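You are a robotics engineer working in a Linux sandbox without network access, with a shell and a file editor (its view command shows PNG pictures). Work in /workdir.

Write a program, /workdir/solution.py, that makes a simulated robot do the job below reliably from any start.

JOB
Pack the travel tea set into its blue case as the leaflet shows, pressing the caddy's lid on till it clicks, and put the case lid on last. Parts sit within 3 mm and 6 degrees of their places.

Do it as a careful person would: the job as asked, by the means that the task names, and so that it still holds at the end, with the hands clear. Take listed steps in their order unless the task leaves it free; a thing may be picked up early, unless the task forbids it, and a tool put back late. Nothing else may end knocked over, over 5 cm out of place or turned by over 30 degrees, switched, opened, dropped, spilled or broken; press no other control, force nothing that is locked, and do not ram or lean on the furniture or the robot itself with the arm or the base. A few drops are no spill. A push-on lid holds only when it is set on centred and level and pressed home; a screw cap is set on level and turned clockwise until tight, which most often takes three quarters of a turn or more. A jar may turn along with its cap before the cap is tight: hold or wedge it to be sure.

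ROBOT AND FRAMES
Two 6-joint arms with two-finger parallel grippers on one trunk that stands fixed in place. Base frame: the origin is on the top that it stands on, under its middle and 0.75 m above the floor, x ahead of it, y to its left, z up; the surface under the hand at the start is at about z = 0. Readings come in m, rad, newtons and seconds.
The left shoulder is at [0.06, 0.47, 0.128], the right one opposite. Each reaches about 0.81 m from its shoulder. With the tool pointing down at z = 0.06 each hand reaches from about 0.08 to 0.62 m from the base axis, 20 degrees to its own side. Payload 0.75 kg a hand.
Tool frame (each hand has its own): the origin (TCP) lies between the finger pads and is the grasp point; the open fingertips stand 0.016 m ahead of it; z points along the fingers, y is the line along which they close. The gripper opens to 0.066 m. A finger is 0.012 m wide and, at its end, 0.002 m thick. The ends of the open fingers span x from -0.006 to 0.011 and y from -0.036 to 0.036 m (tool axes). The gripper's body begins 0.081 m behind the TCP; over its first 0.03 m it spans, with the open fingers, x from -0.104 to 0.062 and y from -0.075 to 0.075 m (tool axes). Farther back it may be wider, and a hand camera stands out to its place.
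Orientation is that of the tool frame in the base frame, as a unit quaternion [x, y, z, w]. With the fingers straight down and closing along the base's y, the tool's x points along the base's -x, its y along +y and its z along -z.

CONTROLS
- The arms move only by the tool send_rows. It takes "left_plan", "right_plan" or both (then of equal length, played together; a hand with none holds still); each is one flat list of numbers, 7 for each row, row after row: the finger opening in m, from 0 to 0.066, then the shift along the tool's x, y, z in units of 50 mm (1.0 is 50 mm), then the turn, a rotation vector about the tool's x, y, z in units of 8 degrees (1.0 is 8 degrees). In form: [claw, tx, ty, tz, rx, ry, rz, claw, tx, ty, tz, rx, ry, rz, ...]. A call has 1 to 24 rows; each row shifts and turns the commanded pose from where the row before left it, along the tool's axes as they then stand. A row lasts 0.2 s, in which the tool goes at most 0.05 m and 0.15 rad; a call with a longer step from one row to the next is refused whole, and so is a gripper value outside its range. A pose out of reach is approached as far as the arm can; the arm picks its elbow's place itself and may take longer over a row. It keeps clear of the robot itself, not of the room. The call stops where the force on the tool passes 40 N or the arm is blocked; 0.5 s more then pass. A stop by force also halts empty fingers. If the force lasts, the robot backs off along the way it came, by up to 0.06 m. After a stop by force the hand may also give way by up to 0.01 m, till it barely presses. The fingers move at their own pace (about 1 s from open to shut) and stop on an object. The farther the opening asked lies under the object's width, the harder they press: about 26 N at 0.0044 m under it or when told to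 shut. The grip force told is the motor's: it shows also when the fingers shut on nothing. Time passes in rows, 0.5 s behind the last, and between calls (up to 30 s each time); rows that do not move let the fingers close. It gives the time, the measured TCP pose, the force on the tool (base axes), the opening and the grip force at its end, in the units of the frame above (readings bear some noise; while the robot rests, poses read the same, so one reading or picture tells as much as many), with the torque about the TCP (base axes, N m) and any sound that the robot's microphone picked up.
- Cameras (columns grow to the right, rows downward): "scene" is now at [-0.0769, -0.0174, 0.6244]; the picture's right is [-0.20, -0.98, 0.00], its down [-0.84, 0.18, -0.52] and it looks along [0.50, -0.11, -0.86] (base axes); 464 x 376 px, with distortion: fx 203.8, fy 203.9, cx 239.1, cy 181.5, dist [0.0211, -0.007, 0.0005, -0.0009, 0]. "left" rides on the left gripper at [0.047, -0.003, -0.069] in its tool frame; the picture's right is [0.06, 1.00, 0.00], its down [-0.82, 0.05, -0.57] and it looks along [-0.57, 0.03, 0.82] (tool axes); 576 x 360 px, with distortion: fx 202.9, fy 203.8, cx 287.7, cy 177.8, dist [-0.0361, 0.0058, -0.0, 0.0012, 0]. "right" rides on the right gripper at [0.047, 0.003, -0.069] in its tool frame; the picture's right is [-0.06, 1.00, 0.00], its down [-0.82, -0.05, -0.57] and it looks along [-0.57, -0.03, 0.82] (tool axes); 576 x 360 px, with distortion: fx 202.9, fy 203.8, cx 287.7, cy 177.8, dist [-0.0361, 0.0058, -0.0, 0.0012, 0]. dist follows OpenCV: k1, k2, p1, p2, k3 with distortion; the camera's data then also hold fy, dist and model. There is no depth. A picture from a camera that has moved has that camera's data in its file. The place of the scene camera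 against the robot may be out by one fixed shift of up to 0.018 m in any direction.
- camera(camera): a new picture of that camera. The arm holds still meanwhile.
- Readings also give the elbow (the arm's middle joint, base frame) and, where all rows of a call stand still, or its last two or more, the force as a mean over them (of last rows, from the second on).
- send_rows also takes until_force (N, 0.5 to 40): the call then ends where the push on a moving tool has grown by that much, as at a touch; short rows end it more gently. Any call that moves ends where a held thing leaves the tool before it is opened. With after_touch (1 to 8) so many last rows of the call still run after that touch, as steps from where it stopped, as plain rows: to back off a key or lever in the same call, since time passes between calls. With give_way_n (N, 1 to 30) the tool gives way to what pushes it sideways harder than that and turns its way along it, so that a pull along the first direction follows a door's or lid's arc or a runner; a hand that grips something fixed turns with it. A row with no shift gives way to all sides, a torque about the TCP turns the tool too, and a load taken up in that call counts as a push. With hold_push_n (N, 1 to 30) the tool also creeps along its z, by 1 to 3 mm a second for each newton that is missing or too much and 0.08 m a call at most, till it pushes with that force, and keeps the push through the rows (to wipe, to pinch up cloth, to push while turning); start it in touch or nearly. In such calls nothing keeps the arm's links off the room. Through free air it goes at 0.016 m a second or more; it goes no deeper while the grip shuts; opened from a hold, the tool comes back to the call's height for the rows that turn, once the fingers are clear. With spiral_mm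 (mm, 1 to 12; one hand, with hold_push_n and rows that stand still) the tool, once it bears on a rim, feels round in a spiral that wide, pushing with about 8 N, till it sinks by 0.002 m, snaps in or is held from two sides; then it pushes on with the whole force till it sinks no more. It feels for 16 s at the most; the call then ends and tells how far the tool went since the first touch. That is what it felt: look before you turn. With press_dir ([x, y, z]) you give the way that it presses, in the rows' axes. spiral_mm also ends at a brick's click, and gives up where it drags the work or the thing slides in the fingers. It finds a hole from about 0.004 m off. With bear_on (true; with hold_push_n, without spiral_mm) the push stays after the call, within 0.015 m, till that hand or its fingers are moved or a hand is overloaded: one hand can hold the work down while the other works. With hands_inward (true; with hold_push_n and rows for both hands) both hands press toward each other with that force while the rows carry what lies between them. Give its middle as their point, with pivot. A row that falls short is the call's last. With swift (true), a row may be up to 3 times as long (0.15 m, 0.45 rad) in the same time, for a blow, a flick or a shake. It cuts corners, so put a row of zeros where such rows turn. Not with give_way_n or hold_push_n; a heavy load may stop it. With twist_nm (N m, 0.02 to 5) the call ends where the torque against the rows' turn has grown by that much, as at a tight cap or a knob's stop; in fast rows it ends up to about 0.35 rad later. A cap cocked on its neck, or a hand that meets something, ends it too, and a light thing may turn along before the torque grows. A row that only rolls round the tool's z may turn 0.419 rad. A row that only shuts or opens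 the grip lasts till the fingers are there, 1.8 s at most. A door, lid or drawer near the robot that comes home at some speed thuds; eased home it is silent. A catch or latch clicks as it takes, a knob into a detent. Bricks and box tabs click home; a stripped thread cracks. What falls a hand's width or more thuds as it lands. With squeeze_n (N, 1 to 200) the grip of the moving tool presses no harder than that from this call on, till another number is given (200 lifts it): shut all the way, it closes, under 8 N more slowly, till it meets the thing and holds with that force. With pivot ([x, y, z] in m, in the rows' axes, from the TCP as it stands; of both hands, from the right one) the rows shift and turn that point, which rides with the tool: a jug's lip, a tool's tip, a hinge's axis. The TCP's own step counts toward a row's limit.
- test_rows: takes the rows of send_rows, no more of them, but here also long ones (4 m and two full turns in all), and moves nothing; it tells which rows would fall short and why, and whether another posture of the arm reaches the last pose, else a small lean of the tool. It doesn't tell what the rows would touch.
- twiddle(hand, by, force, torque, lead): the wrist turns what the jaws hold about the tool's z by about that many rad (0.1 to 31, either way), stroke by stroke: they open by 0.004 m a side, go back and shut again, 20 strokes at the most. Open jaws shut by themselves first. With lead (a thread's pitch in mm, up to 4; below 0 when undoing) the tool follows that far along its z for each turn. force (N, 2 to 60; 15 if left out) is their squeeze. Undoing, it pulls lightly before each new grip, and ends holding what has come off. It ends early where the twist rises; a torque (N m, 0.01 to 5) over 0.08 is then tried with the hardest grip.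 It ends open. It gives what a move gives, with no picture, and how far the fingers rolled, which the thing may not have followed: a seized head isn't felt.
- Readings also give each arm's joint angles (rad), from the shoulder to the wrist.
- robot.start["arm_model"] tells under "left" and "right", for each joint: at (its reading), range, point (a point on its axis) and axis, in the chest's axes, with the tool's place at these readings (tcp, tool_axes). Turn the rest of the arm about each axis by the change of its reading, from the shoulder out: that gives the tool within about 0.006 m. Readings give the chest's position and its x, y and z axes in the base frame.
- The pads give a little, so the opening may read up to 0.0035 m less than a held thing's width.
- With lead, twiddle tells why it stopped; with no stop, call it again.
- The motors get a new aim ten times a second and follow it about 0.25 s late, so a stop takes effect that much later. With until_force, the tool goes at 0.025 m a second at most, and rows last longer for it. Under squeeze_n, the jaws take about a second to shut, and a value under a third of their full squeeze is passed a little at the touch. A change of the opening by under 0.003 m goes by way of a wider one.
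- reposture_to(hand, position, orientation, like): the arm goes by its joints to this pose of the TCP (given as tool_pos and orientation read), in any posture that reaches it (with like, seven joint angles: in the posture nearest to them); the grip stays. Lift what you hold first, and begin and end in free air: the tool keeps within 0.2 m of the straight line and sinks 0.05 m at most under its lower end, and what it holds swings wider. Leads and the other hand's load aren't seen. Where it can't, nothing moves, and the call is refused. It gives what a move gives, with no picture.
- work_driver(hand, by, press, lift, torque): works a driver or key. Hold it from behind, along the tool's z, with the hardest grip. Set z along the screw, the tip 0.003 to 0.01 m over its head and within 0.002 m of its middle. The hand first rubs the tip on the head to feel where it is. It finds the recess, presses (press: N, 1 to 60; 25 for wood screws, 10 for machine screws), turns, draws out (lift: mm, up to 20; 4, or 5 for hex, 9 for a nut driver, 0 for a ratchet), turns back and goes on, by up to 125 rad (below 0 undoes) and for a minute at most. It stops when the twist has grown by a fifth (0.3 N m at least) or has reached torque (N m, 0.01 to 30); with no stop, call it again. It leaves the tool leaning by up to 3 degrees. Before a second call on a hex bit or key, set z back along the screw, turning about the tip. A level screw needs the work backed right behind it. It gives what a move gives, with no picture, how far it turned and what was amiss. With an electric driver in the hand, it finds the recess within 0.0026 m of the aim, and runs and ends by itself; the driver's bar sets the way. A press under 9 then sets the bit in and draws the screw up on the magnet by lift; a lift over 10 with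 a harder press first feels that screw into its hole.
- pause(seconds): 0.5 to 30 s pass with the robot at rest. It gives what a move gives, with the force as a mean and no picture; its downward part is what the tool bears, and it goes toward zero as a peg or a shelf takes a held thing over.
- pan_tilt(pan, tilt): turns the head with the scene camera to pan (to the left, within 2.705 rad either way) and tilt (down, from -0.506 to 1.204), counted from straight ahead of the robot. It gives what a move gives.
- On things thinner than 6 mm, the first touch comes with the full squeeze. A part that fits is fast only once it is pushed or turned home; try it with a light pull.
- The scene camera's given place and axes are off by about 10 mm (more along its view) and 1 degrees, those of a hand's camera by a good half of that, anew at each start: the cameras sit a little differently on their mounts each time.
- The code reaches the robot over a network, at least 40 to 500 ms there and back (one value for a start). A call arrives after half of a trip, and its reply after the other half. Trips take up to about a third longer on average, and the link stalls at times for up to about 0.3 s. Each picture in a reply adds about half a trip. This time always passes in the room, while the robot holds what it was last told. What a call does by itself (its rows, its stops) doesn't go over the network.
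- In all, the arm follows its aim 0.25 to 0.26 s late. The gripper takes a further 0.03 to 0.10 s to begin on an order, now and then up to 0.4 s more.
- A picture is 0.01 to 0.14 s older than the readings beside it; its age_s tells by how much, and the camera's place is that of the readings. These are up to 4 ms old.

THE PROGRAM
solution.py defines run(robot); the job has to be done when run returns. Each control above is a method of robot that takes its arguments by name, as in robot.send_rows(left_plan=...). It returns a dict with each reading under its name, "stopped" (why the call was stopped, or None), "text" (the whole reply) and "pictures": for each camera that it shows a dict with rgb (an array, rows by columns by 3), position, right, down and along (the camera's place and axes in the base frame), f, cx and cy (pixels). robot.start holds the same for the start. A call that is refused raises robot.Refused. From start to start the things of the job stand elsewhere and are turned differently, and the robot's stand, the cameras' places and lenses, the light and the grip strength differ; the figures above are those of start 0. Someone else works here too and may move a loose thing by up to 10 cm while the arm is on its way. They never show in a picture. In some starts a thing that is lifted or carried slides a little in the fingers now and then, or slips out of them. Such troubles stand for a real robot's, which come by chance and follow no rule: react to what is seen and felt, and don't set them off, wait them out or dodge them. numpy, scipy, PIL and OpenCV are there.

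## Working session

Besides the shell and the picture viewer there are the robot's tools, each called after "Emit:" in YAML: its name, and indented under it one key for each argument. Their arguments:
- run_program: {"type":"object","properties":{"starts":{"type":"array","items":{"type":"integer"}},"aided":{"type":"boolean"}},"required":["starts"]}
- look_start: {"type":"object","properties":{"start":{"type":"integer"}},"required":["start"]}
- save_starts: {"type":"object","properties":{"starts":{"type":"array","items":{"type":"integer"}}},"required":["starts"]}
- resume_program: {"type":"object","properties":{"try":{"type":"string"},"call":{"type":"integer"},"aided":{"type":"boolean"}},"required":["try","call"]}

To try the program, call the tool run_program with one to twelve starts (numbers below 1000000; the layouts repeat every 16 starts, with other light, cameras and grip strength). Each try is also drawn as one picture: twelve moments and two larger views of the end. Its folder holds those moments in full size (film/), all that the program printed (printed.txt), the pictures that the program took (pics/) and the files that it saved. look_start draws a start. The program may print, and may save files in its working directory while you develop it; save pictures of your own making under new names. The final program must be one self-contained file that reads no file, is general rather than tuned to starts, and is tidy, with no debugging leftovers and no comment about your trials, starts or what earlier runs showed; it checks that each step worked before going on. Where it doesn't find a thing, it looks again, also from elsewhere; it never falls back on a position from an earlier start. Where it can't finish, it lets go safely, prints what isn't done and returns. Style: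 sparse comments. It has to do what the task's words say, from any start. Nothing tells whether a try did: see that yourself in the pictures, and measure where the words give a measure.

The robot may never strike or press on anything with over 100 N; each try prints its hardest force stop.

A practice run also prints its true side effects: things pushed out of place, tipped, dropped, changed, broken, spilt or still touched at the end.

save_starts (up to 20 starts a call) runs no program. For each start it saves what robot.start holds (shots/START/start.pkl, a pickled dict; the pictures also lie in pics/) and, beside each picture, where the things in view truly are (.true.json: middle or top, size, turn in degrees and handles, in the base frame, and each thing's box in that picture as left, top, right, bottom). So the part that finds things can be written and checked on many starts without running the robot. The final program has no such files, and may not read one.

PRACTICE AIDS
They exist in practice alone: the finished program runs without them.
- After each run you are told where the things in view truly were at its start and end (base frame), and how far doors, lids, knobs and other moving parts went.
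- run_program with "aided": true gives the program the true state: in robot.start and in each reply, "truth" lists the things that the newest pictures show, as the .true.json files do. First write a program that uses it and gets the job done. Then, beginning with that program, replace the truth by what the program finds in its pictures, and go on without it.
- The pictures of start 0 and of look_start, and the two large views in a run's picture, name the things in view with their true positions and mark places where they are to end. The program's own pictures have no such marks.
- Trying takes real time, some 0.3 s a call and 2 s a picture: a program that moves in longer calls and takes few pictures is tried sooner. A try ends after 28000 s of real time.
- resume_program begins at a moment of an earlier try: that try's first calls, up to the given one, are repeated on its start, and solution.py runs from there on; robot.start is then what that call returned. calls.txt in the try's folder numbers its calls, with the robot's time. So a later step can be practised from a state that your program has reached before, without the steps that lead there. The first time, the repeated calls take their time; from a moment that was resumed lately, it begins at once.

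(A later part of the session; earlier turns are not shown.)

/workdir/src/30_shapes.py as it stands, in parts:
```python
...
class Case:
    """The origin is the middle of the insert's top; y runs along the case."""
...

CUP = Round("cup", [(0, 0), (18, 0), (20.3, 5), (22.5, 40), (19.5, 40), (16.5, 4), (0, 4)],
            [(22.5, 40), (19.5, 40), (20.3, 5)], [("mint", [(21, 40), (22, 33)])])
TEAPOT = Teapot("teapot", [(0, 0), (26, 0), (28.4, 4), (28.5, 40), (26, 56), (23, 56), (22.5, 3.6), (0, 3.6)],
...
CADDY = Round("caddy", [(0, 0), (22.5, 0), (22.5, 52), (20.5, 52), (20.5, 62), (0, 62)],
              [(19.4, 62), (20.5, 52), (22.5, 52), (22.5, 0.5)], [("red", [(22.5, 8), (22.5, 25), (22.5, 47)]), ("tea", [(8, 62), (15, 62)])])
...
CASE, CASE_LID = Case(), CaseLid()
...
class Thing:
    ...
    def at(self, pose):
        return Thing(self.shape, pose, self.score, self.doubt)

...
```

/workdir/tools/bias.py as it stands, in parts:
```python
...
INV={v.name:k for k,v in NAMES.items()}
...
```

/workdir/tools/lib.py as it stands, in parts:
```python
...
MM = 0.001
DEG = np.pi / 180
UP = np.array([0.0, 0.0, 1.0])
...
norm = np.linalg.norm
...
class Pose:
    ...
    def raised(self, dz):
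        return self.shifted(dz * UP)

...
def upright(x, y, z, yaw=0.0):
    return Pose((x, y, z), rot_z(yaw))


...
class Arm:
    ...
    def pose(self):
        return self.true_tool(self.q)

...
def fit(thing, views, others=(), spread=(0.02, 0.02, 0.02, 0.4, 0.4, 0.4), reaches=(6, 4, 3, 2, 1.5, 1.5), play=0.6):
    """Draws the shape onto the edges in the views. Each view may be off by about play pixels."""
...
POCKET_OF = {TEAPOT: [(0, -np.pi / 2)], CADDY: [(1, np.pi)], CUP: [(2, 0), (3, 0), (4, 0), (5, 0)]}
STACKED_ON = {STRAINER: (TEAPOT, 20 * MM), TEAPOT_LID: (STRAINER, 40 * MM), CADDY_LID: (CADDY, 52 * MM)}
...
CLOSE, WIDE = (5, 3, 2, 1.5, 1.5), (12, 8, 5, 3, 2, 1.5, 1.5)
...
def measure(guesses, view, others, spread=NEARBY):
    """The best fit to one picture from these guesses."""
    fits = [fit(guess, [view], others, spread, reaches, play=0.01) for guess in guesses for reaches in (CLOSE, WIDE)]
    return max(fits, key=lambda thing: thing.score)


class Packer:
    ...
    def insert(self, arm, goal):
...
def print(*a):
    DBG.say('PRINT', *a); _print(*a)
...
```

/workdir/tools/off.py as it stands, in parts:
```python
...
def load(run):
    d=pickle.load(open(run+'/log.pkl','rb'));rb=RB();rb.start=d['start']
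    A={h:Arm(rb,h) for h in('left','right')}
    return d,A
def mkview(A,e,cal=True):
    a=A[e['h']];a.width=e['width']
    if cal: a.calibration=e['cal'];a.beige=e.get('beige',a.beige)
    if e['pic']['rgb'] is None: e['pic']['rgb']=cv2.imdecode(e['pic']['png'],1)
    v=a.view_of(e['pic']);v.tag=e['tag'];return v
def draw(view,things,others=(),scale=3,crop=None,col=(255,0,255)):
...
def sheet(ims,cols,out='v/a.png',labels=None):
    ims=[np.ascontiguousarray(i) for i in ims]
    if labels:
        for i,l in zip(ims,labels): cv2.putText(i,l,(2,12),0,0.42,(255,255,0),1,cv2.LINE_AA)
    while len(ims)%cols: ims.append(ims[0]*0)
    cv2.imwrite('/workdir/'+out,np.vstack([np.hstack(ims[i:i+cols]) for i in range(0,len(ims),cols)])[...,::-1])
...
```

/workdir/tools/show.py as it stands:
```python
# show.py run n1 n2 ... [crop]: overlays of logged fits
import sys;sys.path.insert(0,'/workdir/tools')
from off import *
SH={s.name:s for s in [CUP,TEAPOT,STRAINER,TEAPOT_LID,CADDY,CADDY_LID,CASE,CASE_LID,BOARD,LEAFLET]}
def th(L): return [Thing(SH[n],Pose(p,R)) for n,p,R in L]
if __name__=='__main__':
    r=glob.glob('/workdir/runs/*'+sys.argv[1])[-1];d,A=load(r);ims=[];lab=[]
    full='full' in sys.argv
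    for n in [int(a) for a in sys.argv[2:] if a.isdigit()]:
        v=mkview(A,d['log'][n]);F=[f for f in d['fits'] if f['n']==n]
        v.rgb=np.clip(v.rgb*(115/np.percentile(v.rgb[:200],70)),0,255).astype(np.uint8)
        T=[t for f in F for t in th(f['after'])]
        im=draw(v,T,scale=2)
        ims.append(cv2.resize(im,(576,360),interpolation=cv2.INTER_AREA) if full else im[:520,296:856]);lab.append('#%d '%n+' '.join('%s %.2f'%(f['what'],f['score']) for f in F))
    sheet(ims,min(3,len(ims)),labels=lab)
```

```bash
cd /workdir && sed -i 's/CUP = Round("cup", \[(0, 0), (18, 0), (20.3, 5), (22.5, 40), (19.5, 40), (16.5, 4), (0, 4)\],/CUP = Round("cup", [(0, 0), (18.5, 0), (20.6, 4), (22.7, 40), (19.7, 40), (16.5, 4), (0, 4)],/; s/\[(22.5, 40), (19.5, 40), (20.3, 5)\]/[(22.7, 40), (19.7, 40), (20.6, 4)]/' src/30_shapes.py && cat > /tmp/t7.py <<'EOF'
import sys;sys.path.insert(0,'/workdir/tools')
from bias import *
from show import th
np.set_printoptions(precision=1)
ims=[];lab=[]
for r in sorted(glob.glob('/workdir/runs/015_*')):
    if not os.path.exists(r+'/log.pkl'): continue
    d,A=load(r)
    for f in d['fits']:
        if f['what']=='set':
            e=d['log'][f['n']];v=mkview(A,e);b=th(f['before'])[0];a=th(f['after'])[0];oth=th(f['others']);s=a.shape
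            cf=[g for g in d['fits'] if g['n']==f['n'] and g['what']=='case']
            if not cf: continue
            C=th(cf[0]['after'])[0].pose
            tt=[t for t in e['truth'] if t['name']==INV[s.name]]
            t=min(tt,key=lambda t:norm(np.array(t['centre'])-a.middle)) if tt else dict(tilt=-1,centre=[0,0,0])
            pk=[o for o in oth if o.shape is CASE][0]
            if s is CASE_LID: slot=pk.pose@upright(0,0,Case.LEDGE)
            elif s in STACKED_ON: slot=[o for o in oth if o.shape is STACKED_ON[s][0]][0].pose.raised(STACKED_ON[s][1])
            else: slot=min((pk.pose@upright(*Case.POCKETS[k,:2],Case.FLOOR) for k,_ in POCKET_OF[s]),key=lambda p:norm(p.p-a.pose.p))
            se=measure([a.at(upright(*slot.p,a.pose.yaw))],v,oth,(2*MM,2*MM,1*MM,0.01,0.01,0.07))
            se2=fit(a.at(upright(*slot.p,a.pose.yaw)),[v],oth,(2*MM,2*MM,0.3*MM,0.003,0.003,0.07),CLOSE,0.01)
            print(r[-2:],f['n'],s.name.ljust(10),'true tilt',t['tilt'],'z',t['centre'][2],'| free %.2f tilt %.1f'%(f['score'],a.pose.tilt/DEG),(a.middle-slot(s.middle))*1000,'| seated %.2f tilt %.1f'%(se2.score,se2.pose.tilt/DEG),(se2.middle-slot(s.middle))*1000,'' if f['score']-se2.score<0.05 else '<<<')
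            if r[-2:]=='t1' and s is CADDY: ims+=[draw(v,[a],oth,scale=6,crop=500)];lab.append(str(f['n']))
sheet(ims,3,labels=lab)
EOF
python3 /tmp/t7.py | grep -v "cup .* tilt 0 .*\] $" 
```

```text
t0 19 teapot     true tilt 0 z 0.045 | free 0.65 tilt 0.5 [0.5 0.4 0.1] | seated 0.65 tilt 0.1 [0.3 0.6 0.0] 
t0 25 strainer   true tilt 0 z 0.061 | free 0.51 tilt 0.9 [-0.2  0.1  0.4] | seated 0.49 tilt 0.0 [ 0.2 -0.2  0.0] 
t0 31 teapot lid true tilt 0 z 0.091 | free 0.56 tilt 0.6 [-0.6  1.3  0.7] | seated 0.53 tilt 0.0 [-0.7  1.3  0.1] 
t0 37 cup        true tilt 0 z 0.037 | free 0.69 tilt 1.2 [-1.2 -2.6 -0.5] | seated 0.26 tilt 0.0 [-0.7  0.2 -0.1] <<<
t0 43 cup        true tilt 0 z 0.037 | free 0.69 tilt 1.1 [ 1.7 -0.1 -0.3] | seated 0.57 tilt 0.0 [ 1.5 -0.4 -0.3] <<<
t0 53 cup        true tilt 0 z 0.037 | free 0.58 tilt 0.4 [ 1.1 -1.9 -0.3] | seated 0.53 tilt 0.0 [ 1.1 -1.9 -0.3] <<<
t0 67 cup        true tilt 0 z 0.037 | free 0.76 tilt 0.7 [ 0.3  1.5 -0.2] | seated 0.64 tilt 0.0 [ 0.4  1.7 -0.4] <<<
t0 75 caddy      true tilt 0 z 0.048 | free 0.64 tilt 0.2 [ 1.0  0.6 -1.0] | seated 0.61 tilt 0.1 [ 0.9  0.5 -0.1] 
t1 19 teapot     true tilt 0 z 0.045 | free 0.60 tilt 0.0 [ 1.7 -1.0  0.2] | seated 0.60 tilt 0.0 [ 1.7 -1.0  0.1] 
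t1 25 strainer   true tilt 0 z 0.061 | free 0.65 tilt 0.7 [ 0.2 -0.2 -0.2] | seated 0.62 tilt 0.0 [ 0.0 -0.3 -0.1] 
t1 31 teapot lid true tilt 0 z 0.091 | free 0.52 tilt 0.5 [ 0.1 -2.2  0.9] | seated 0.49 tilt 0.0 [ 0.0 -2.1  0.2] 
t1 39 cup        true tilt 0 z 0.037 | free 0.67 tilt 2.0 [-0.1  0.1  0.0] | seated 0.59 tilt 0.0 [ 0.3  0.4 -0.3] <<<
t1 47 cup        true tilt 0 z 0.037 | free 0.69 tilt 1.8 [ 0.4  0.0 -0.1] | seated 0.62 tilt 0.0 [ 0.1 -0.1 -0.3] <<<
t1 55 cup        true tilt 0 z 0.037 | free 0.63 tilt 0.9 [ 1.1 -0.6  0.0] | seated 0.52 tilt 0.1 [ 1.4 -0.8 -0.5] <<<
t1 63 cup        true tilt 0 z 0.037 | free 0.65 tilt 0.8 [ 0.4  0.9 -0.2] | seated 0.58 tilt 0.0 [ 0.2  0.7 -0.3] <<<
t1 69 caddy      true tilt 0 z 0.048 | free 0.59 tilt 6.1 [-0.1 -1.9 -2.0] | seated 0.50 tilt 0.0 [-0.8  0.6 -0.1] <<<
t1 77 caddy      true tilt 0 z 0.048 | free 0.60 tilt 7.3 [-0.6  1.8 -1.0] | seated 0.46 tilt 0.0 [-0.5 -1.1 -0.2] <<<
t1 83 caddy      true tilt 0 z 0.048 | free 0.58 tilt 0.8 [ 1.0  0.1 -1.9] | seated 0.47 tilt 0.1 [ 0.6 -0.3 -0.2] <<<
t1 89 caddy lid  true tilt 0 z 0.077 | free 0.52 tilt 5.8 [-0.3  1.0  0.2] | seated 0.45 tilt 0.0 [-0.5  0.9  0.0] <<<
t1 105 case lid   true tilt 0 z 0.087 | free 0.51 tilt 0.1 [ 1.0 -0.3 -0.5] | seated 0.50 tilt 0.0 [ 0.6 -0.2 -0.3] 
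11 19 teapot     true tilt 0 z 0.045 | free 0.66 tilt 0.5 [-0.3  0.9 -0.4] | seated 0.64 tilt 0.1 [-0.5  1.1 -0.1] 
11 25 strainer   true tilt 0 z 0.061 | free 0.53 tilt 0.7 [0.3 0.5 0.1] | seated 0.50 tilt 0.0 [ 0.4  0.3 -0.0] 
11 33 teapot lid true tilt 0 z 0.091 | free 0.53 tilt 0.4 [ 0.1 -0.5  1.1] | seated 0.50 tilt 0.0 [ 0.2 -0.8  0.1] 
11 39 cup        true tilt 0 z 0.037 | free 0.60 tilt 1.7 [-0.6  1.5 -0.7] | seated 0.48 tilt 0.0 [-1.0  1.2 -0.3] <<<
11 47 cup        true tilt 0 z 0.037 | free 0.70 tilt 1.0 [ 2.3 -1.5 -0.1] | seated 0.24 tilt 0.1 [ 1.7 -0.9  0.0] <<<
11 53 cup        true tilt 0 z 0.037 | free 0.68 tilt 1.2 [1.1 1.0 0.0] | seated 0.58 tilt 0.0 [ 1.0  1.3 -0.3] <<<
11 61 cup        true tilt 0 z 0.037 | free 0.62 tilt 1.3 [ 0.2 -2.1 -0.1] | seated 0.55 tilt 0.1 [ 0.5 -1.9 -0.4] <<<
11 67 caddy      true tilt 0 z 0.048 | free 0.54 tilt 0.5 [ 0.1  0.2 -1.5] | seated 0.52 tilt 0.1 [ 0.2  0.2 -0.1] 
11 73 caddy lid  true tilt 0 z 0.077 | free 0.48 tilt 1.6 [0.6 0.5 1.4] | seated 0.49 tilt 0.0 [0.5 1.0 0.0] 
11 89 case lid   true tilt 0 z 0.087 | free 0.58 tilt 0.4 [-0.3  0.8 -0.7] | seated 0.56 tilt 0.1 [-0.4  0.9 -0.5] 
12 19 teapot     true tilt 0 z 0.045 | free 0.68 tilt 0.2 [-1.1 -0.9  0.1] | seated 0.67 tilt 0.0 [-1.1 -1.0  0.1] 
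12 25 strainer   true tilt 0 z 0.061 | free 0.55 tilt 0.1 [0.8 0.7 0.2] | seated 0.54 tilt 0.0 [0.9 0.6 0.1] 
12 37 teapot lid true tilt 0 z 0.091 | free 0.56 tilt 0.3 [0.6 0.6 0.8] | seated 0.54 tilt 0.0 [0.7 0.5 0.2] 
12 64 cup        true tilt 0 z 0.037 | free 0.69 tilt 2.4 [ 0.4  1.2 -0.4] | seated 0.62 tilt 0.0 [-0.3  0.9 -0.4] <<<
12 78 cup        true tilt 0 z 0.037 | free 0.74 tilt 1.3 [-1.4  1.2  0.3] | seated 0.67 tilt 0.0 [-1.8  1.4 -0.3] <<<
12 87 cup        true tilt 0 z 0.037 | free 0.73 tilt 0.6 [-0.5  1.2  0.0] | seated 0.65 tilt 0.0 [-0.7  1.3 -0.3] <<<
12 93 caddy      true tilt 0 z 0.048 | free 0.59 tilt 0.7 [-0.2 -0.1 -0.6] | seated 0.56 tilt 0.0 [ 0.0  0.2 -0.0] 
t3 19 teapot     true tilt 0 z 0.045 | free 0.66 tilt 0.3 [ 0.1  1.3 -0.2] | seated 0.66 tilt 0.0 [ 0.0  1.4 -0.1] 
t3 25 strainer   true tilt 0 z 0.061 | free 0.65 tilt 0.2 [ 0.3  0.9 -0.1] | seated 0.65 tilt 0.0 [ 0.2  0.9 -0.0] 
t3 31 teapot lid true tilt 0 z 0.091 | free 0.52 tilt 0.4 [-1.6  1.0  0.5] | seated 0.51 tilt 0.0 [-1.6  1.1  0.1] 
t3 41 cup        true tilt 0 z 0.037 | free 0.61 tilt 0.7 [ 4.4  5.1 -0.6] | seated 0.12 tilt 0.0 [ 0.5  1.4 -0.0] <<<
t3 47 cup        true tilt 0 z 0.037 | free 0.73 tilt 1.3 [ 2.4  0.9 -0.5] | seated 0.29 tilt 0.0 [-0.1  0.6  0.1] <<<
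t3 55 cup        true tilt 0 z 0.037 | free 0.62 tilt 1.2 [ 0.2 -1.1 -0.6] | seated 0.56 tilt 0.0 [-0.1 -0.9 -0.4] <<<
t3 65 cup        true tilt 0 z 0.037 | free 0.59 tilt 1.1 [ 1.4 -1.2 -0.5] | seated 0.53 tilt 0.1 [ 1.1 -1.1 -0.4] <<<
t3 76 caddy      true tilt 0 z 0.048 | free 0.47 tilt 1.7 [-0.6 -0.8 -1.2] | seated 0.40 tilt 0.1 [-0.7 -1.1 -0.1] <<<
t3 84 caddy lid  true tilt 0 z 0.077 | free 0.42 tilt 2.7 [ 0.3  1.5 -0.6] | seated 0.31 tilt 0.0 [ 0.1  1.5 -0.1] <<<
t3 100 case lid   true tilt 0 z 0.087 | free 0.59 tilt 0.2 [-1.2 -0.1 -0.2] | seated 0.59 tilt 0.1 [-1.2  0.0 -0.1] 
t4 19 teapot     true tilt 0 z 0.045 | free 0.68 tilt 0.3 [-2.3  1.4  0.2] | seated 0.24 tilt 0.1 [-0.0 -0.9 -0.1] <<<
t4 25 strainer   true tilt 0 z 0.061 | free 0.63 tilt 0.1 [ 0.5 -1.2  0.1] | seated 0.63 tilt 0.0 [ 0.5 -1.2  0.0] 
t4 31 teapot lid true tilt 0 z 0.091 | free 0.56 tilt 0.1 [0.9 1.6 1.8] | seated 0.51 tilt 0.0 [1.1 1.1 0.2] <<<
t4 41 cup        true tilt 0 z 0.037 | free 0.60 tilt 2.0 [-1.7  0.5 -0.4] | seated 0.49 tilt 0.0 [-1.2  0.3 -0.3] <<<
t4 47 cup        true tilt 0 z 0.037 | free 0.67 tilt 0.7 [ 0.6 -0.7  0.2] | seated 0.61 tilt 0.1 [ 0.8 -0.9 -0.3] <<<
t4 59 cup        true tilt 62 z 0.05 | free 0.20 tilt 2.8 [-1.6  1.9  0.5] | seated 0.19 tilt 0.0 [-2.5  1.9 -0.0] 
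t4 63 cup        true tilt 62 z 0.05 | free 0.19 tilt 3.1 [ 3.1 -4.7 -1.6] | seated 0.15 tilt 0.0 [ 1.7 -2.8 -0.0] 
t4 63 cup        true tilt 62 z 0.05 | free 0.20 tilt 3.1 [ 3.1 -4.6 -1.9] | seated 0.15 tilt 0.0 [ 1.6 -2.7 -0.0] <<<
t4 63 cup        true tilt 62 z 0.05 | free 0.19 tilt 3.0 [ 3.1 -4.7 -1.7] | seated 0.15 tilt 0.0 [ 1.6 -2.6 -0.0] 
t4 88 cup        true tilt 41 z 0.047 | free 0.27 tilt 5.2 [-0.8 -2.5 -0.3] | seated 0.19 tilt 0.0 [-0.4 -3.5 -0.0] <<<
t4 110 cup        true tilt 0 z 0.037 | free 0.69 tilt 0.2 [-1.0 -0.1 -0.0] | seated 0.61 tilt 0.0 [-1.1  0.1 -0.3] <<<
t5 19 teapot     true tilt 0 z 0.045 | free 0.66 tilt 0.4 [-0.0  0.7  0.1] | seated 0.65 tilt 0.1 [-0.0  0.7  0.1] 
t5 25 strainer   true tilt 0 z 0.061 | free 0.47 tilt 2.4 [-0.2 -1.9 -0.7] | seated 0.24 tilt 0.0 [0.3 0.7 0.1] <<<
t5 31 teapot lid true tilt 0 z 0.091 | free 0.59 tilt 0.1 [-0.7 -0.7  1.2] | seated 0.56 tilt 0.0 [-0.6 -1.0  0.2] 
t5 37 cup        true tilt 0 z 0.037 | free 0.62 tilt 1.0 [0.5 0.0 0.1] | seated 0.56 tilt 0.0 [ 0.9 -0.0 -0.3] <<<
t5 43 cup        true tilt 0 z 0.037 | free 0.66 tilt 1.4 [-1.3 -1.1 -0.4] | seated 0.56 tilt 0.0 [-1.0 -1.1 -0.4] <<<
t5 49 cup        true tilt 0 z 0.037 | free 0.71 tilt 0.5 [ 0.5  0.4 -0.1] | seated 0.61 tilt 0.0 [ 0.7  0.4 -0.4] <<<
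t5 57 cup        true tilt 0 z 0.037 | free 0.59 tilt 1.2 [ 0.5 -0.8 -0.0] | seated 0.52 tilt 0.0 [ 0.8 -0.8 -0.4] <<<
t6 19 teapot     true tilt 0 z 0.045 | free 0.64 tilt 0.4 [-0.1  1.0 -0.5] | seated 0.63 tilt 0.0 [-0.4  1.3 -0.1] 
t6 27 strainer   true tilt 0 z 0.061 | free 0.42 tilt 3.8 [-0.6  2.3 -0.9] | seated 0.38 tilt 0.0 [-0.1  0.9 -0.1] 
t6 33 teapot lid true tilt 0 z 0.091 | free 0.55 tilt 0.0 [ 1.5 -1.9  1.2] | seated 0.52 tilt 0.0 [ 1.7 -2.3  0.2] 
t6 39 cup        true tilt 0 z 0.037 | free 0.67 tilt 1.1 [-0.5  0.3  0.5] | seated 0.60 tilt 0.1 [-0.7  0.9 -0.3] <<<
t6 45 cup        true tilt 0 z 0.037 | free 0.69 tilt 1.1 [-0.7 -0.2 -0.2] | seated 0.56 tilt 0.0 [-0.8 -0.0 -0.4] <<<
t6 51 cup        true tilt 0 z 0.037 | free 0.70 tilt 0.9 [0.7 0.1 0.3] | seated 0.62 tilt 0.1 [ 1.1  0.5 -0.4] <<<
t6 57 cup        true tilt 0 z 0.037 | free 0.67 tilt 1.6 [-0.7 -1.2 -0.3] | seated 0.61 tilt 0.0 [-0.9 -1.0 -0.4] <<<
t6 63 caddy      true tilt 0 z 0.048 | free 0.65 tilt 0.1 [ 0.6  1.1 -0.5] | seated 0.64 tilt 0.1 [ 0.5  1.0 -0.1] 
t7 21 teapot     true tilt 0 z 0.045 | free 0.62 tilt 0.1 [-0.2 -0.2  0.9] | seated 0.59 tilt 0.0 [-0.1 -0.3  0.3] 
t7 27 strainer   true tilt 0 z 0.061 | free 0.57 tilt 0.2 [-0.1 -0.3  0.1] | seated 0.57 tilt 0.0 [-0.2 -0.3  0.0] 
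t7 33 teapot lid true tilt 0 z 0.091 | free 0.49 tilt 0.6 [ 1.7 -0.7  0.1] | seated 0.48 tilt 0.0 [ 1.7 -0.7  0.0] 
t8 19 teapot     true tilt 0 z 0.045 | free 0.65 tilt 0.1 [-0.6  0.2  0.3] | seated 0.64 tilt 0.0 [-0.5  0.2  0.1] 
t8 30 strainer   true tilt 0 z 0.061 | free 0.55 tilt 4.1 [ 0.7  1.8 -1.5] | seated 0.48 tilt 0.0 [-0.3  0.2 -0.1] <<<
t8 38 teapot lid true tilt 0 z 0.091 | free 0.64 tilt 0.5 [-0.3 -1.0  0.9] | seated 0.60 tilt 0.1 [-0.5 -1.1  0.2] 
t8 63 cup        true tilt 0 z 0.037 | free 0.68 tilt 2.4 [ 2.0  0.2 -0.9] | seated 0.55 tilt 0.0 [ 1.8  0.9 -0.3] <<<
t8 75 cup        true tilt 0 z 0.037 | free 0.73 tilt 1.0 [-0.4  2.7 -0.0] | seated 0.27 tilt 0.0 [-1.1  1.0  0.2] <<<
t8 84 cup        true tilt 0 z 0.037 | free 0.65 tilt 2.7 [ 0.3 -0.2 -0.2] | seated 0.60 tilt 0.0 [ 0.6  0.4 -0.2] <<<
t8 99 caddy      true tilt 0 z 0.048 | free 0.54 tilt 1.7 [ 0.6 -0.2 -1.3] | seated 0.50 tilt 0.0 [ 0.3 -1.0 -0.1] 
t9 19 teapot     true tilt 0 z 0.045 | free 0.70 tilt 0.4 [ 0.6 -0.0  0.6] | seated 0.69 tilt 0.0 [0.6 0.2 0.2] 
t9 25 strainer   true tilt 0 z 0.061 | free 0.63 tilt 0.1 [ 1.3 -0.8  0.6] | seated 0.30 tilt 0.0 [-0.0  0.2 -0.0] <<<
t9 31 teapot lid true tilt 0 z 0.091 | free 0.64 tilt 0.3 [-3.2  0.6  1.1] | seated 0.19 tilt 0.0 [-0.6  0.3  0.1] <<<
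t9 37 cup        true tilt 0 z 0.037 | free 0.66 tilt 0.6 [-0.8  0.1 -0.4] | seated 0.55 tilt 0.0 [-0.9  0.4 -0.4] <<<
t9 45 cup        true tilt 0 z 0.037 | free 0.73 tilt 2.4 [ 3.7 -2.2 -0.3] | seated 0.29 tilt 0.0 [ 1.5 -0.5 -0.0] <<<
t9 53 cup        true tilt 0 z 0.037 | free 0.61 tilt 1.1 [ 2.2 -2.4 -0.5] | seated 0.55 tilt 0.0 [ 1.9 -2.1 -0.3] <<<
t9 67 caddy      true tilt 0 z 0.048 | free 0.61 tilt 0.4 [ 0.2 -0.6 -0.6] | seated 0.59 tilt 0.1 [ 0.2 -0.6 -0.1] 
t9 73 caddy lid  true tilt 0 z 0.077 | free 0.61 tilt 2.1 [-0.1  2.1  1.9] | seated 0.42 tilt 0.0 [ 0.2  0.7 -0.1] <<<
t9 85 case lid   true tilt 0 z 0.087 | free 0.61 tilt 0.2 [-0.7  1.7 -0.5] | seated 0.60 tilt 0.1 [-0.7  1.7 -0.3] 
```

View /workdir/v/a.png

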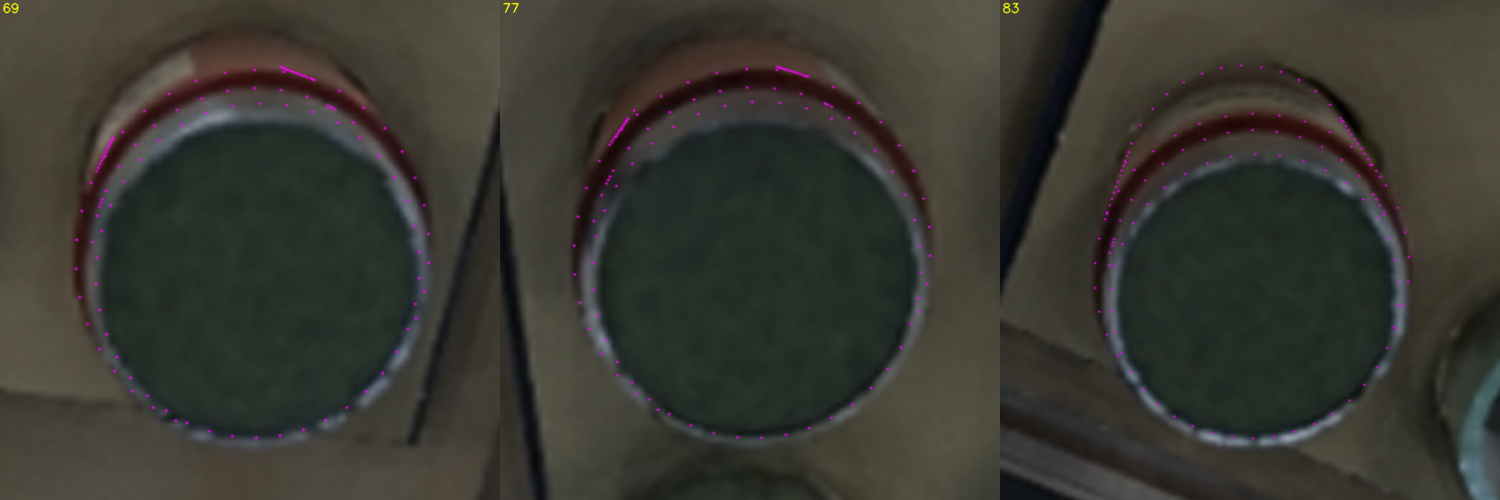

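```bash
cd /workdir && cat > /tmp/t7.py <<'EOF'
import sys;sys.path.insert(0,'/workdir/tools')
from bias import *
from show import th
np.set_printoptions(precision=1)
st={}
for r in sorted(glob.glob('/workdir/runs/015_*')):
    if not os.path.exists(r+'/log.pkl'): continue
    d,A=load(r)
    for f in d['fits']:
        if f['what']=='set':
            e=d['log'][f['n']];v=mkview(A,e);b=th(f['before'])[0];a=th(f['after'])[0];oth=th(f['others']);s=a.shape
            tt=[t for t in e['truth'] if t['name']==INV[s.name]]
            t=min(tt,key=lambda t:norm(np.array(t['centre'])-a.middle)) if tt else dict(tilt=-1,centre=[0,0,0])
            fr=measure([b,a],v,oth)
            top=s.height*UP
            up=max((fit(g.at(upright(*(g.pose(top)-top),g.pose.yaw)),[v],oth,(3*MM,3*MM,3*MM,0.004,0.004,0.07),re_,0.01) for g in (b,fr) for re_ in (CLOSE,)),key=lambda t:t.support)
            st.setdefault(s.name,[]).append((up.support/fr.support,up.score,fr.score,fr.pose.tilt/DEG))
            if up.support<0.9*fr.support or fr.pose.tilt>3.5*DEG: print(r[-2:],f['n'],s.name.ljust(10),'true tilt',t['tilt'],'| free %.2f %.0f tilt %.1f'%(fr.score,fr.support,fr.pose.tilt/DEG),'| up %.2f %.0f'%(up.score,up.support),(up.middle-fr.middle)*1000)
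np.set_printoptions(precision=2)
for k,v in st.items(): print(k,np.min(v,0),np.median(v,0))
EOF
python3 /tmp/t7.py
```

```text
t1 69 caddy      true tilt 0 | free 0.61 77 tilt 8.9 | up 0.56 73 [-0.0  3.4 -0.8]
t1 77 caddy      true tilt 0 | free 0.60 77 tilt 7.3 | up 0.51 67 [-0.0 -2.5 -1.1]
t1 89 caddy lid  true tilt 0 | free 0.53 40 tilt 6.3 | up 0.45 33 [-0.1 -0.1 -0.4]
t3 84 caddy lid  true tilt 0 | free 0.42 32 tilt 2.7 | up 0.35 26 [-0.1  0.0 -0.2]
t4 59 cup        true tilt 62 | free 0.24 27 tilt 6.8 | up 0.20 20 [-2.5  0.9 -1.8]
t4 88 cup        true tilt 41 | free 0.32 36 tilt 9.2 | up 0.21 21 [-0.2 -2.9 -1.3]
t5 25 strainer   true tilt 0 | free 0.53 65 tilt 3.6 | up 0.54 72 [0.5 1.5 1.0]
t6 27 strainer   true tilt 0 | free 0.42 55 tilt 3.8 | up 0.37 51 [ 0.4 -1.3  0.4]
t6 57 cup        true tilt 0 | free 0.66 77 tilt 3.7 | up 0.66 80 [-0.6  1.3  1.0]
t8 30 strainer   true tilt 0 | free 0.58 65 tilt 5.3 | up 0.48 64 [-1.4 -1.8  1.5]
teapot [0.96 0.60 0.61 0.06] [0.99 0.65 0.66 0.26]
strainer [0.93 0.37 0.42 0.07] [0.98 0.55 0.57 0.71]
teapot lid [0.97 0.48 0.49 0.08] [0.99 0.55 0.56 0.38]
cup [0.59 0.20 0.18 0.14] [0.98 0.65 0.67 1.26]
caddy [0.88 0.43 0.48 0.11] [0.98 0.56 0.59 0.81]
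caddy lid [0.81 0.35 0.42 1.59] [0.89 0.44 0.50 2.51]
case lid [0.99 0.51 0.51 0.06] [1.00 0.58 0.59 0.22]
```

```bash
cd /workdir && cat runs/015_start4/debug.txt | cut -c1-150 | awk '$1>=455' | grep -v "hover" | head -90
```

```text
 462    down 19.32 [ 0.8 -0.9 30.2] [-9.2 17.4 -3.5]
 463   left 27.16
 476    TEXT stopped in row 10 (left hand): it sank and bears again, or is held from two sides; the commanded pose is now the measured one
 476   spiral [-2.4  2.8  2.2] [-0.2  0.3  8.6]
 482   #59 set cup s=0.20 n=21 [-2.7  6.9 -3.8] [21.1  8.0  0.4]
 482   #59 case case s=0.51 n=288 [ 2.2 -4.4  0.4] [0.2 0.1 0.5]
 482   seated [-3.7  6.7  0.0] 2.92 0.00
 482 PRINT the cup does not sit right
 482 checkpoint 259 cup
 482 PLAN cup at [315.0 -51.5  17.4] tilt 0 right cost 2.6 pitch 0 yaw 47->46 direct
 493   #60 look cup s=0.19 n=0 [ 15.3 -12.4 -13.5] [ -2.6 -22.4  -0.0]
 493   discover cup:0.31 [282.0 -67.6  58.1]
 493 PRINT the cup is not where it was
 493 checkpoint 262 cup
 493 PLAN cup at [282.0 -67.6  58.1] tilt 89 right cost 28.2 pitch 40 yaw -162->-150 RELAY
 505   #61 look cup s=0.03 n=5 [ 1.0  0.3 -0.6] [ 0.1 -4.6  2.4]
 505   discover
 505 PRINT the cup is not where it was
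 505 checkpoint 265 cup
 527   #63 set cup s=0.19 n=17 [ 3.1 -4.7 -1.6] [2.6 1.8 0.0]
 527   #63 case case s=0.52 n=323 [ 0.1 -0.1  0.2] [0.0 0.2 0.0]
 527   seated [ 2.9 -4.6 -1.9] 2.99 0.00
 527   discover
 570   #63 set cup s=0.20 n=18 [ 3.1 -4.6 -1.9] [2.4 1.8 0.0]
 570   #63 case case s=0.52 n=324 [-0.0 -0.0  0.2] [ 0.0  0.2 -0.0]
 570   seated [ 3.0 -4.6 -2.3] 2.90 0.00
 570   discover
 599   #63 set cup s=0.19 n=17 [ 3.1 -4.7 -1.7] [2.5 1.7 0.0]
 599   #63 case case s=0.52 n=324 [-0.0  0.0  0.2] [0.0 0.2 0.0]
 599   seated [ 3.0 -4.7 -2.0] 2.89 0.00
 599   discover
 599 PLAN cup at [217.6 123.4   9.1] tilt 0 left cost 2.6 pitch 9 yaw 165->61 direct
 619   #78 look cup s=0.73 n=70 [ 0.6 -0.8  0.9] [ 0.3 -0.3  0.0]
 621   #79 look cup s=0.73 n=145 [-0.3 -0.1 -0.2] [-0.6  0.7  0.0]
 625    down 5.88 [1.5 0.6 2.3] [ 1.1 -1.6  3.1]
 626    down 0.00 [ 1.9 -0.5 -0.1] [ 1.1 -1.7  3.1]
 630   grasp error [ 1.3 -0.1 -1.1] width 42.00 32.30
 632   #80 hand cup s=0.57 n=39 [-0.6  0.3 -1.6] [0.7 3.6 0.0] [ 1.7 -0.2  6.2]
 644   #81 hand cup s=0.41 n=26 [1.1 2.2 5.2] [12.1 -7.5  0.4] [4.8 0.0 2.0]
 644   #81 case case s=0.62 n=254 [-0.6  0.2  0.1] [-0.0  0.2 -0.0]
 651   #82 hand cup s=0.12 n=8 [ 0.7  0.1 -5.1] [-0.1 -0.0 -0.0] [ 2.1 -0.5  6.3]
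 651   #82 case case s=0.07 n=23 [-0.1  0.9 -3.4] [ 0.2 -0.1  0.2]
 651 PRINT the case is not where it was
 664   #83 hand cup s=0.15 n=9 [-4.1  1.7 -0.0] [ 1.5 11.1  0.0] [ 3.9 -1.0  1.9]
 670    down 0.00 [-0.4 -0.5 -0.0] [0.2 0.2 1.6]
 676 checkpoint 336 cup
 711   #88 set cup s=0.27 n=29 [-0.8 -2.5 -0.3] [ 5.1 -0.9 -0.1]
 711   #88 case case s=0.54 n=272 [ 0.3 -0.5 -0.8] [-0.2  0.4 -0.1]
 711   seated [-1.1 -2.1  0.2] 5.44 0.00
 711   discover
 751   discover cup:0.49 [353.7 -32.1  31.4]
 751 PLAN cup at [353.7 -32.1  31.4] tilt 40 right cost 15.9 pitch 40 yaw -75->165 RELAY
 767   #97 look cup s=0.55 n=87 [ 0.2 -0.2  1.1] [-1.3 -0.9  0.5]
 769   #98 look cup s=0.68 n=171 [ 0.1  0.1 -0.4] [0.9 0.1 0.1]
 772    down 17.60 [-0.2  1.1 17.4] [ 9.4 16.3  1.3]
 774    down 8.80 [-0.6  0.3  8.6] [ 9.5 14.5  0.3]
 775    down 0.00 [-0.1  1.0  3.4] [1.2 2.6 3.4]
 782   grasp error [-0.1 -0.1  0.5] width 43.40 33.20
 783   #99 hand cup s=0.77 n=51 [0.5 0.3 0.3] [ 0.5 -1.2  1.1] [2.7 0.0 6.1]
 794   #100 hand cup s=0.65 n=43 [-0.2  0.1  0.1] [0.2 0.2 0.0] [2.8 0.0 5.9]
 802    down 0.00 [0.6 0.7 7.5] [-0.4  1.3  7.3]
 808 checkpoint 393 cup
 808 PLAN cup at [217.7 122.1   4.8] tilt 0 left cost 2.0 pitch -9 yaw 30->-91 direct
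 820   #101 look cup s=0.12 n=19 [ 0.4 -0.0 -2.9] [ 2.8 -0.4 -0.0]
 820   discover
 820 PRINT the cup is not where it was
 820 checkpoint 397 cup
 837   discover cup:0.39 [217.9  87.0  26.6]
 837 PLAN cup at [242.9  19.4  10.3] tilt 0 right cost 1.3 pitch 0 yaw 150->134 direct
 851   #105 look cup s=0.71 n=85 [-1.0  0.4 -1.5] [0.6 1.2 0.0]
 853   #106 look cup s=0.72 n=167 [ 0.0 -0.1  0.7] [0.2 0.3 0.0]
 858    down 6.16 [-0.0 -2.8  4.4] [1.1 0.3 2.7]
 859    down 0.00 [-0.8 -1.6 -1.3] [-2.6 -7.9  0.6]
 865   grasp error [1.7 0.4 1.6] width 42.10 32.70
 867   #107 hand cup s=0.64 n=60 [ 1.3 -1.0  1.3] [-0.8 -0.8  0.0] [2.5 0.1 5.2]
 870   #108 hand cup s=0.64 n=57 [ 0.4 -0.1  2.8] [ 0.2 -1.1 -0.0] [2.5 0.2 2.4]
 870   #108 case case s=0.46 n=158 [-0.3 -0.2 -0.0] [-0.2 -0.0  0.0]
 872   #109 hand cup s=0.67 n=60 [-0.0  0.1 -0.1] [0.1 0.0 0.0] [2.5 0.2 2.5]
 872   #109 case case s=0.43 n=135 [ 0.1 -0.2  0.0] [-0.0  0.0 -0.0]
 876    down 9.83 [-0.4 -0.4 11.3] [ 0.9 -0.2  2.3]
 878    down 0.00 [-0.3 -0.0  3.2] [1.2 3.2 4.1]
 880   left 0.16
 885   #110 set cup s=0.69 n=84 [-1.2  0.0 -1.4] [-0.5  0.2 -0.0]
 885   #110 case case s=0.41 n=188 [-0.2 -0.1 -0.5] [-0.1  0.1  0.1]
 885   seated [-0.8  0.0  0.5] 0.05 0.00
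 885 checkpoint 431 cup
 885 PLAN cup at [217.9  87.0  26.6] tilt 94 left cost 25.6 pitch -50 yaw 80->-45 RELAY
 897   #111 look cup s=0.19 n=25 [-0.3 -0.3 -0.2] [-2.8  0.9  6.6]
 897   discover cup:0.32 [228.3 152.3  27.3]
 897 PRINT the cup is not where it was
```

```bash
cd /workdir && cat runs/015_start4/debug.txt | cut -c1-150 | awk '$1>=897' | grep -v "hover\|checkp" | head -50; python3 tools/show.py 015_start4 59 81 82 83 101 111 full; python3 - <<'EOF'
import pickle
d=pickle.load(open('/workdir/runs/015_start4/log.pkl','rb'))
for n in (80,81,82,83,84,88,99,101,102,104,111,112,120):
    print(n,d['log'][n]['t'],[(t['centre'],t['tilt'],t['yaw']) for t in d['log'][n]['truth'] if t['name']=='green tea cup' and t['centre'][0]<0.34])
EOF
```

```text
 897   #111 look cup s=0.19 n=25 [-0.3 -0.3 -0.2] [-2.8  0.9  6.6]
 897   discover cup:0.32 [228.3 152.3  27.3]
 897 PRINT the cup is not where it was
 897 PLAN cup at [228.3 152.3  27.3] tilt 78 left cost 17.1 pitch -40 yaw -103->-90 RELAY
 909   #112 look cup s=0.19 n=26 [0.9 0.8 1.9] [ 6.5 -1.0  2.4]
 909   discover cup:0.32 [230.8 157.5  35.2]
 909 PRINT the cup is not where it was
 909 PLAN cup at [230.8 157.5  35.2] tilt 96 left cost 19.4 pitch 40 yaw 76->165 RELAY
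 920   #113 look cup s=0.19 n=16 [ 1.8 -3.7  1.5] [-1.0  0.7 -4.3]
 920   discover
 920 PRINT the cup is not where it was
 938   discover cup:0.41 [218.3  93.7  23.0]
 938 PLAN cup at [218.3  93.7  23.0] tilt 90 left cost 26.5 pitch 50 yaw -100->150 RELAY
 949   #117 look cup s=0.10 n=11 [ 1.0 -1.5 -0.4] [ 2.2 -0.4  3.5]
 949   discover cup:0.29 [196.4 119.5  24.5]
 949 PRINT the cup is not where it was
 949 PLAN cup at [196.4 119.5  24.5] tilt 86 left cost 23.9 pitch 50 yaw 170->150 RELAY
 957   #118 look cup s=0.12 n=19 [1.4 1.8 1.9] [ 0.5  1.8 -3.3]
 957   discover cup:0.29 [242.3 115.8  28.4]
 957 PRINT the cup is not where it was
 957 PLAN cup at [242.3 115.8  28.4] tilt 91 left cost 18.7 pitch 40 yaw -11->165 RELAY
 969   #119 look cup s=0.21 n=19 [3.2 0.6 1.1] [-1.1 -5.5  3.6]
 969   discover cup:0.38 [166.5 137.2  29.7]
 969 PRINT the cup is not where it was
 969 PLAN cup at [166.5 137.2  29.7] tilt 98 left cost 24.9 pitch 40 yaw 158->165 RELAY
 981   #120 look cup s=0.03 n=5 [-0.4  2.0  0.8] [-0.9 -2.7  1.1]
 981   discover
 981 PRINT the cup is not where it was
1002   discover cup:0.34 [218.6  87.7  25.8]
1002 PLAN cup at [218.6  87.7  25.8] tilt 91 left cost 26.4 pitch 50 yaw -100->150 RELAY
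1014   #124 look cup s=0.15 n=16 [2.7 2.1 0.3] [-2.2  0.7  8.9]
1014   discover cup:0.28 [204.4 134.5  30.7]
1014 PRINT the cup is not where it was
1014 PLAN cup at [204.4 134.5  30.7] tilt 88 left cost 19.1 pitch 40 yaw 175->165 RELAY
1022   #125 look cup s=0.03 n=5 [-0.3 -3.2  0.2] [-0.3 -1.9  2.9]
1022   discover cup:0.49 [198.4 125.0  30.1]
1022 PRINT the cup is not where it was
1022 PLAN cup at [198.4 125.0  30.1] tilt 90 left cost 25.7 pitch 50 yaw 168->150 RELAY
1027   #126 look cup s=0.50 n=55 [ 3.4 -0.6  2.1] [-0.2 -1.1  0.7]
1029   #127 look cup s=0.57 n=127 [ 0.2 -0.1 -0.3] [-0.1 -0.7 -0.1]
1033    down 23.68 [ 0.2  1.1 21.9] [ 0.9 -1.2  2.4]
1035    down 15.78 [ 0.5  0.7 14.3] [ 0.8 -1.6  2.4]
1037    down 7.89 [0.1 0.7 6.7] [ 0.3 -0.5  2.6]
1038    down 0.00 [-0.3  0.4 -0.8] [ 0.9 -0.8  3.1]
1040   grasp error [-0.3  1.3 -1.6] width 42.40 32.90
1042   #128 hand cup s=0.56 n=37 [-0.5 -0.3 -0.8] [-0.0 -0.1  0.1] [2.1 0.4 4.1]
1047   #129 hand cup s=0.66 n=43 [-0.1  0.0  0.0] [-0.0  0.0 -0.0] [2.1 0.4 4.1]
1053    down 0.00 [ 0.7 -2.8  7.6] [-2.1 -0.3  6.7]
1069 PRINT Not packed: cup, caddy, caddy lid, case lid
1069 PRINT real 1979 s, cpu 148 s, 130 pictures, 365 calls, t=1069
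80 632.0 [([0.317, 0.012, 0.037], 0, 89.0), ([0.216, 0.125, 0.044], 0, -90.0), ([0.316, -0.056, 0.05], 62, 8.0)]
81 644.3 [([0.317, 0.012, 0.037], 0, 89.0), ([0.31, -0.062, 0.096], 31, 165.0), ([0.314, -0.053, 0.054], 74, 15.0)]
82 650.6 [([0.337, -0.044, 0.08], 60, 160.0)]
83 663.9 [([0.207, 0.13, 0.067], 60, -97.0)]
84 686.9 [([0.219, 0.121, 0.031], 88, -100.0)]
88 711.3 [([0.219, 0.121, 0.031], 88, -100.0)]
99 783.3 [([0.219, 0.121, 0.031], 88, -100.0)]
101 819.6 [([0.219, 0.121, 0.031], 88, -100.0), ([0.24, 0.021, 0.029], 0, -163.0)]
102 824.6 [([0.219, 0.121, 0.031], 88, -100.0), ([0.24, 0.021, 0.029], 0, -163.0)]
104 836.9 [([0.219, 0.121, 0.031], 88, -100.0), ([0.24, 0.021, 0.029], 0, -163.0)]
111 897.3 [([0.219, 0.121, 0.031], 88, -100.0)]
112 908.7 [([0.219, 0.121, 0.031], 88, -100.0)]
120 980.9 [([0.219, 0.121, 0.031], 88, -100.0)]
```

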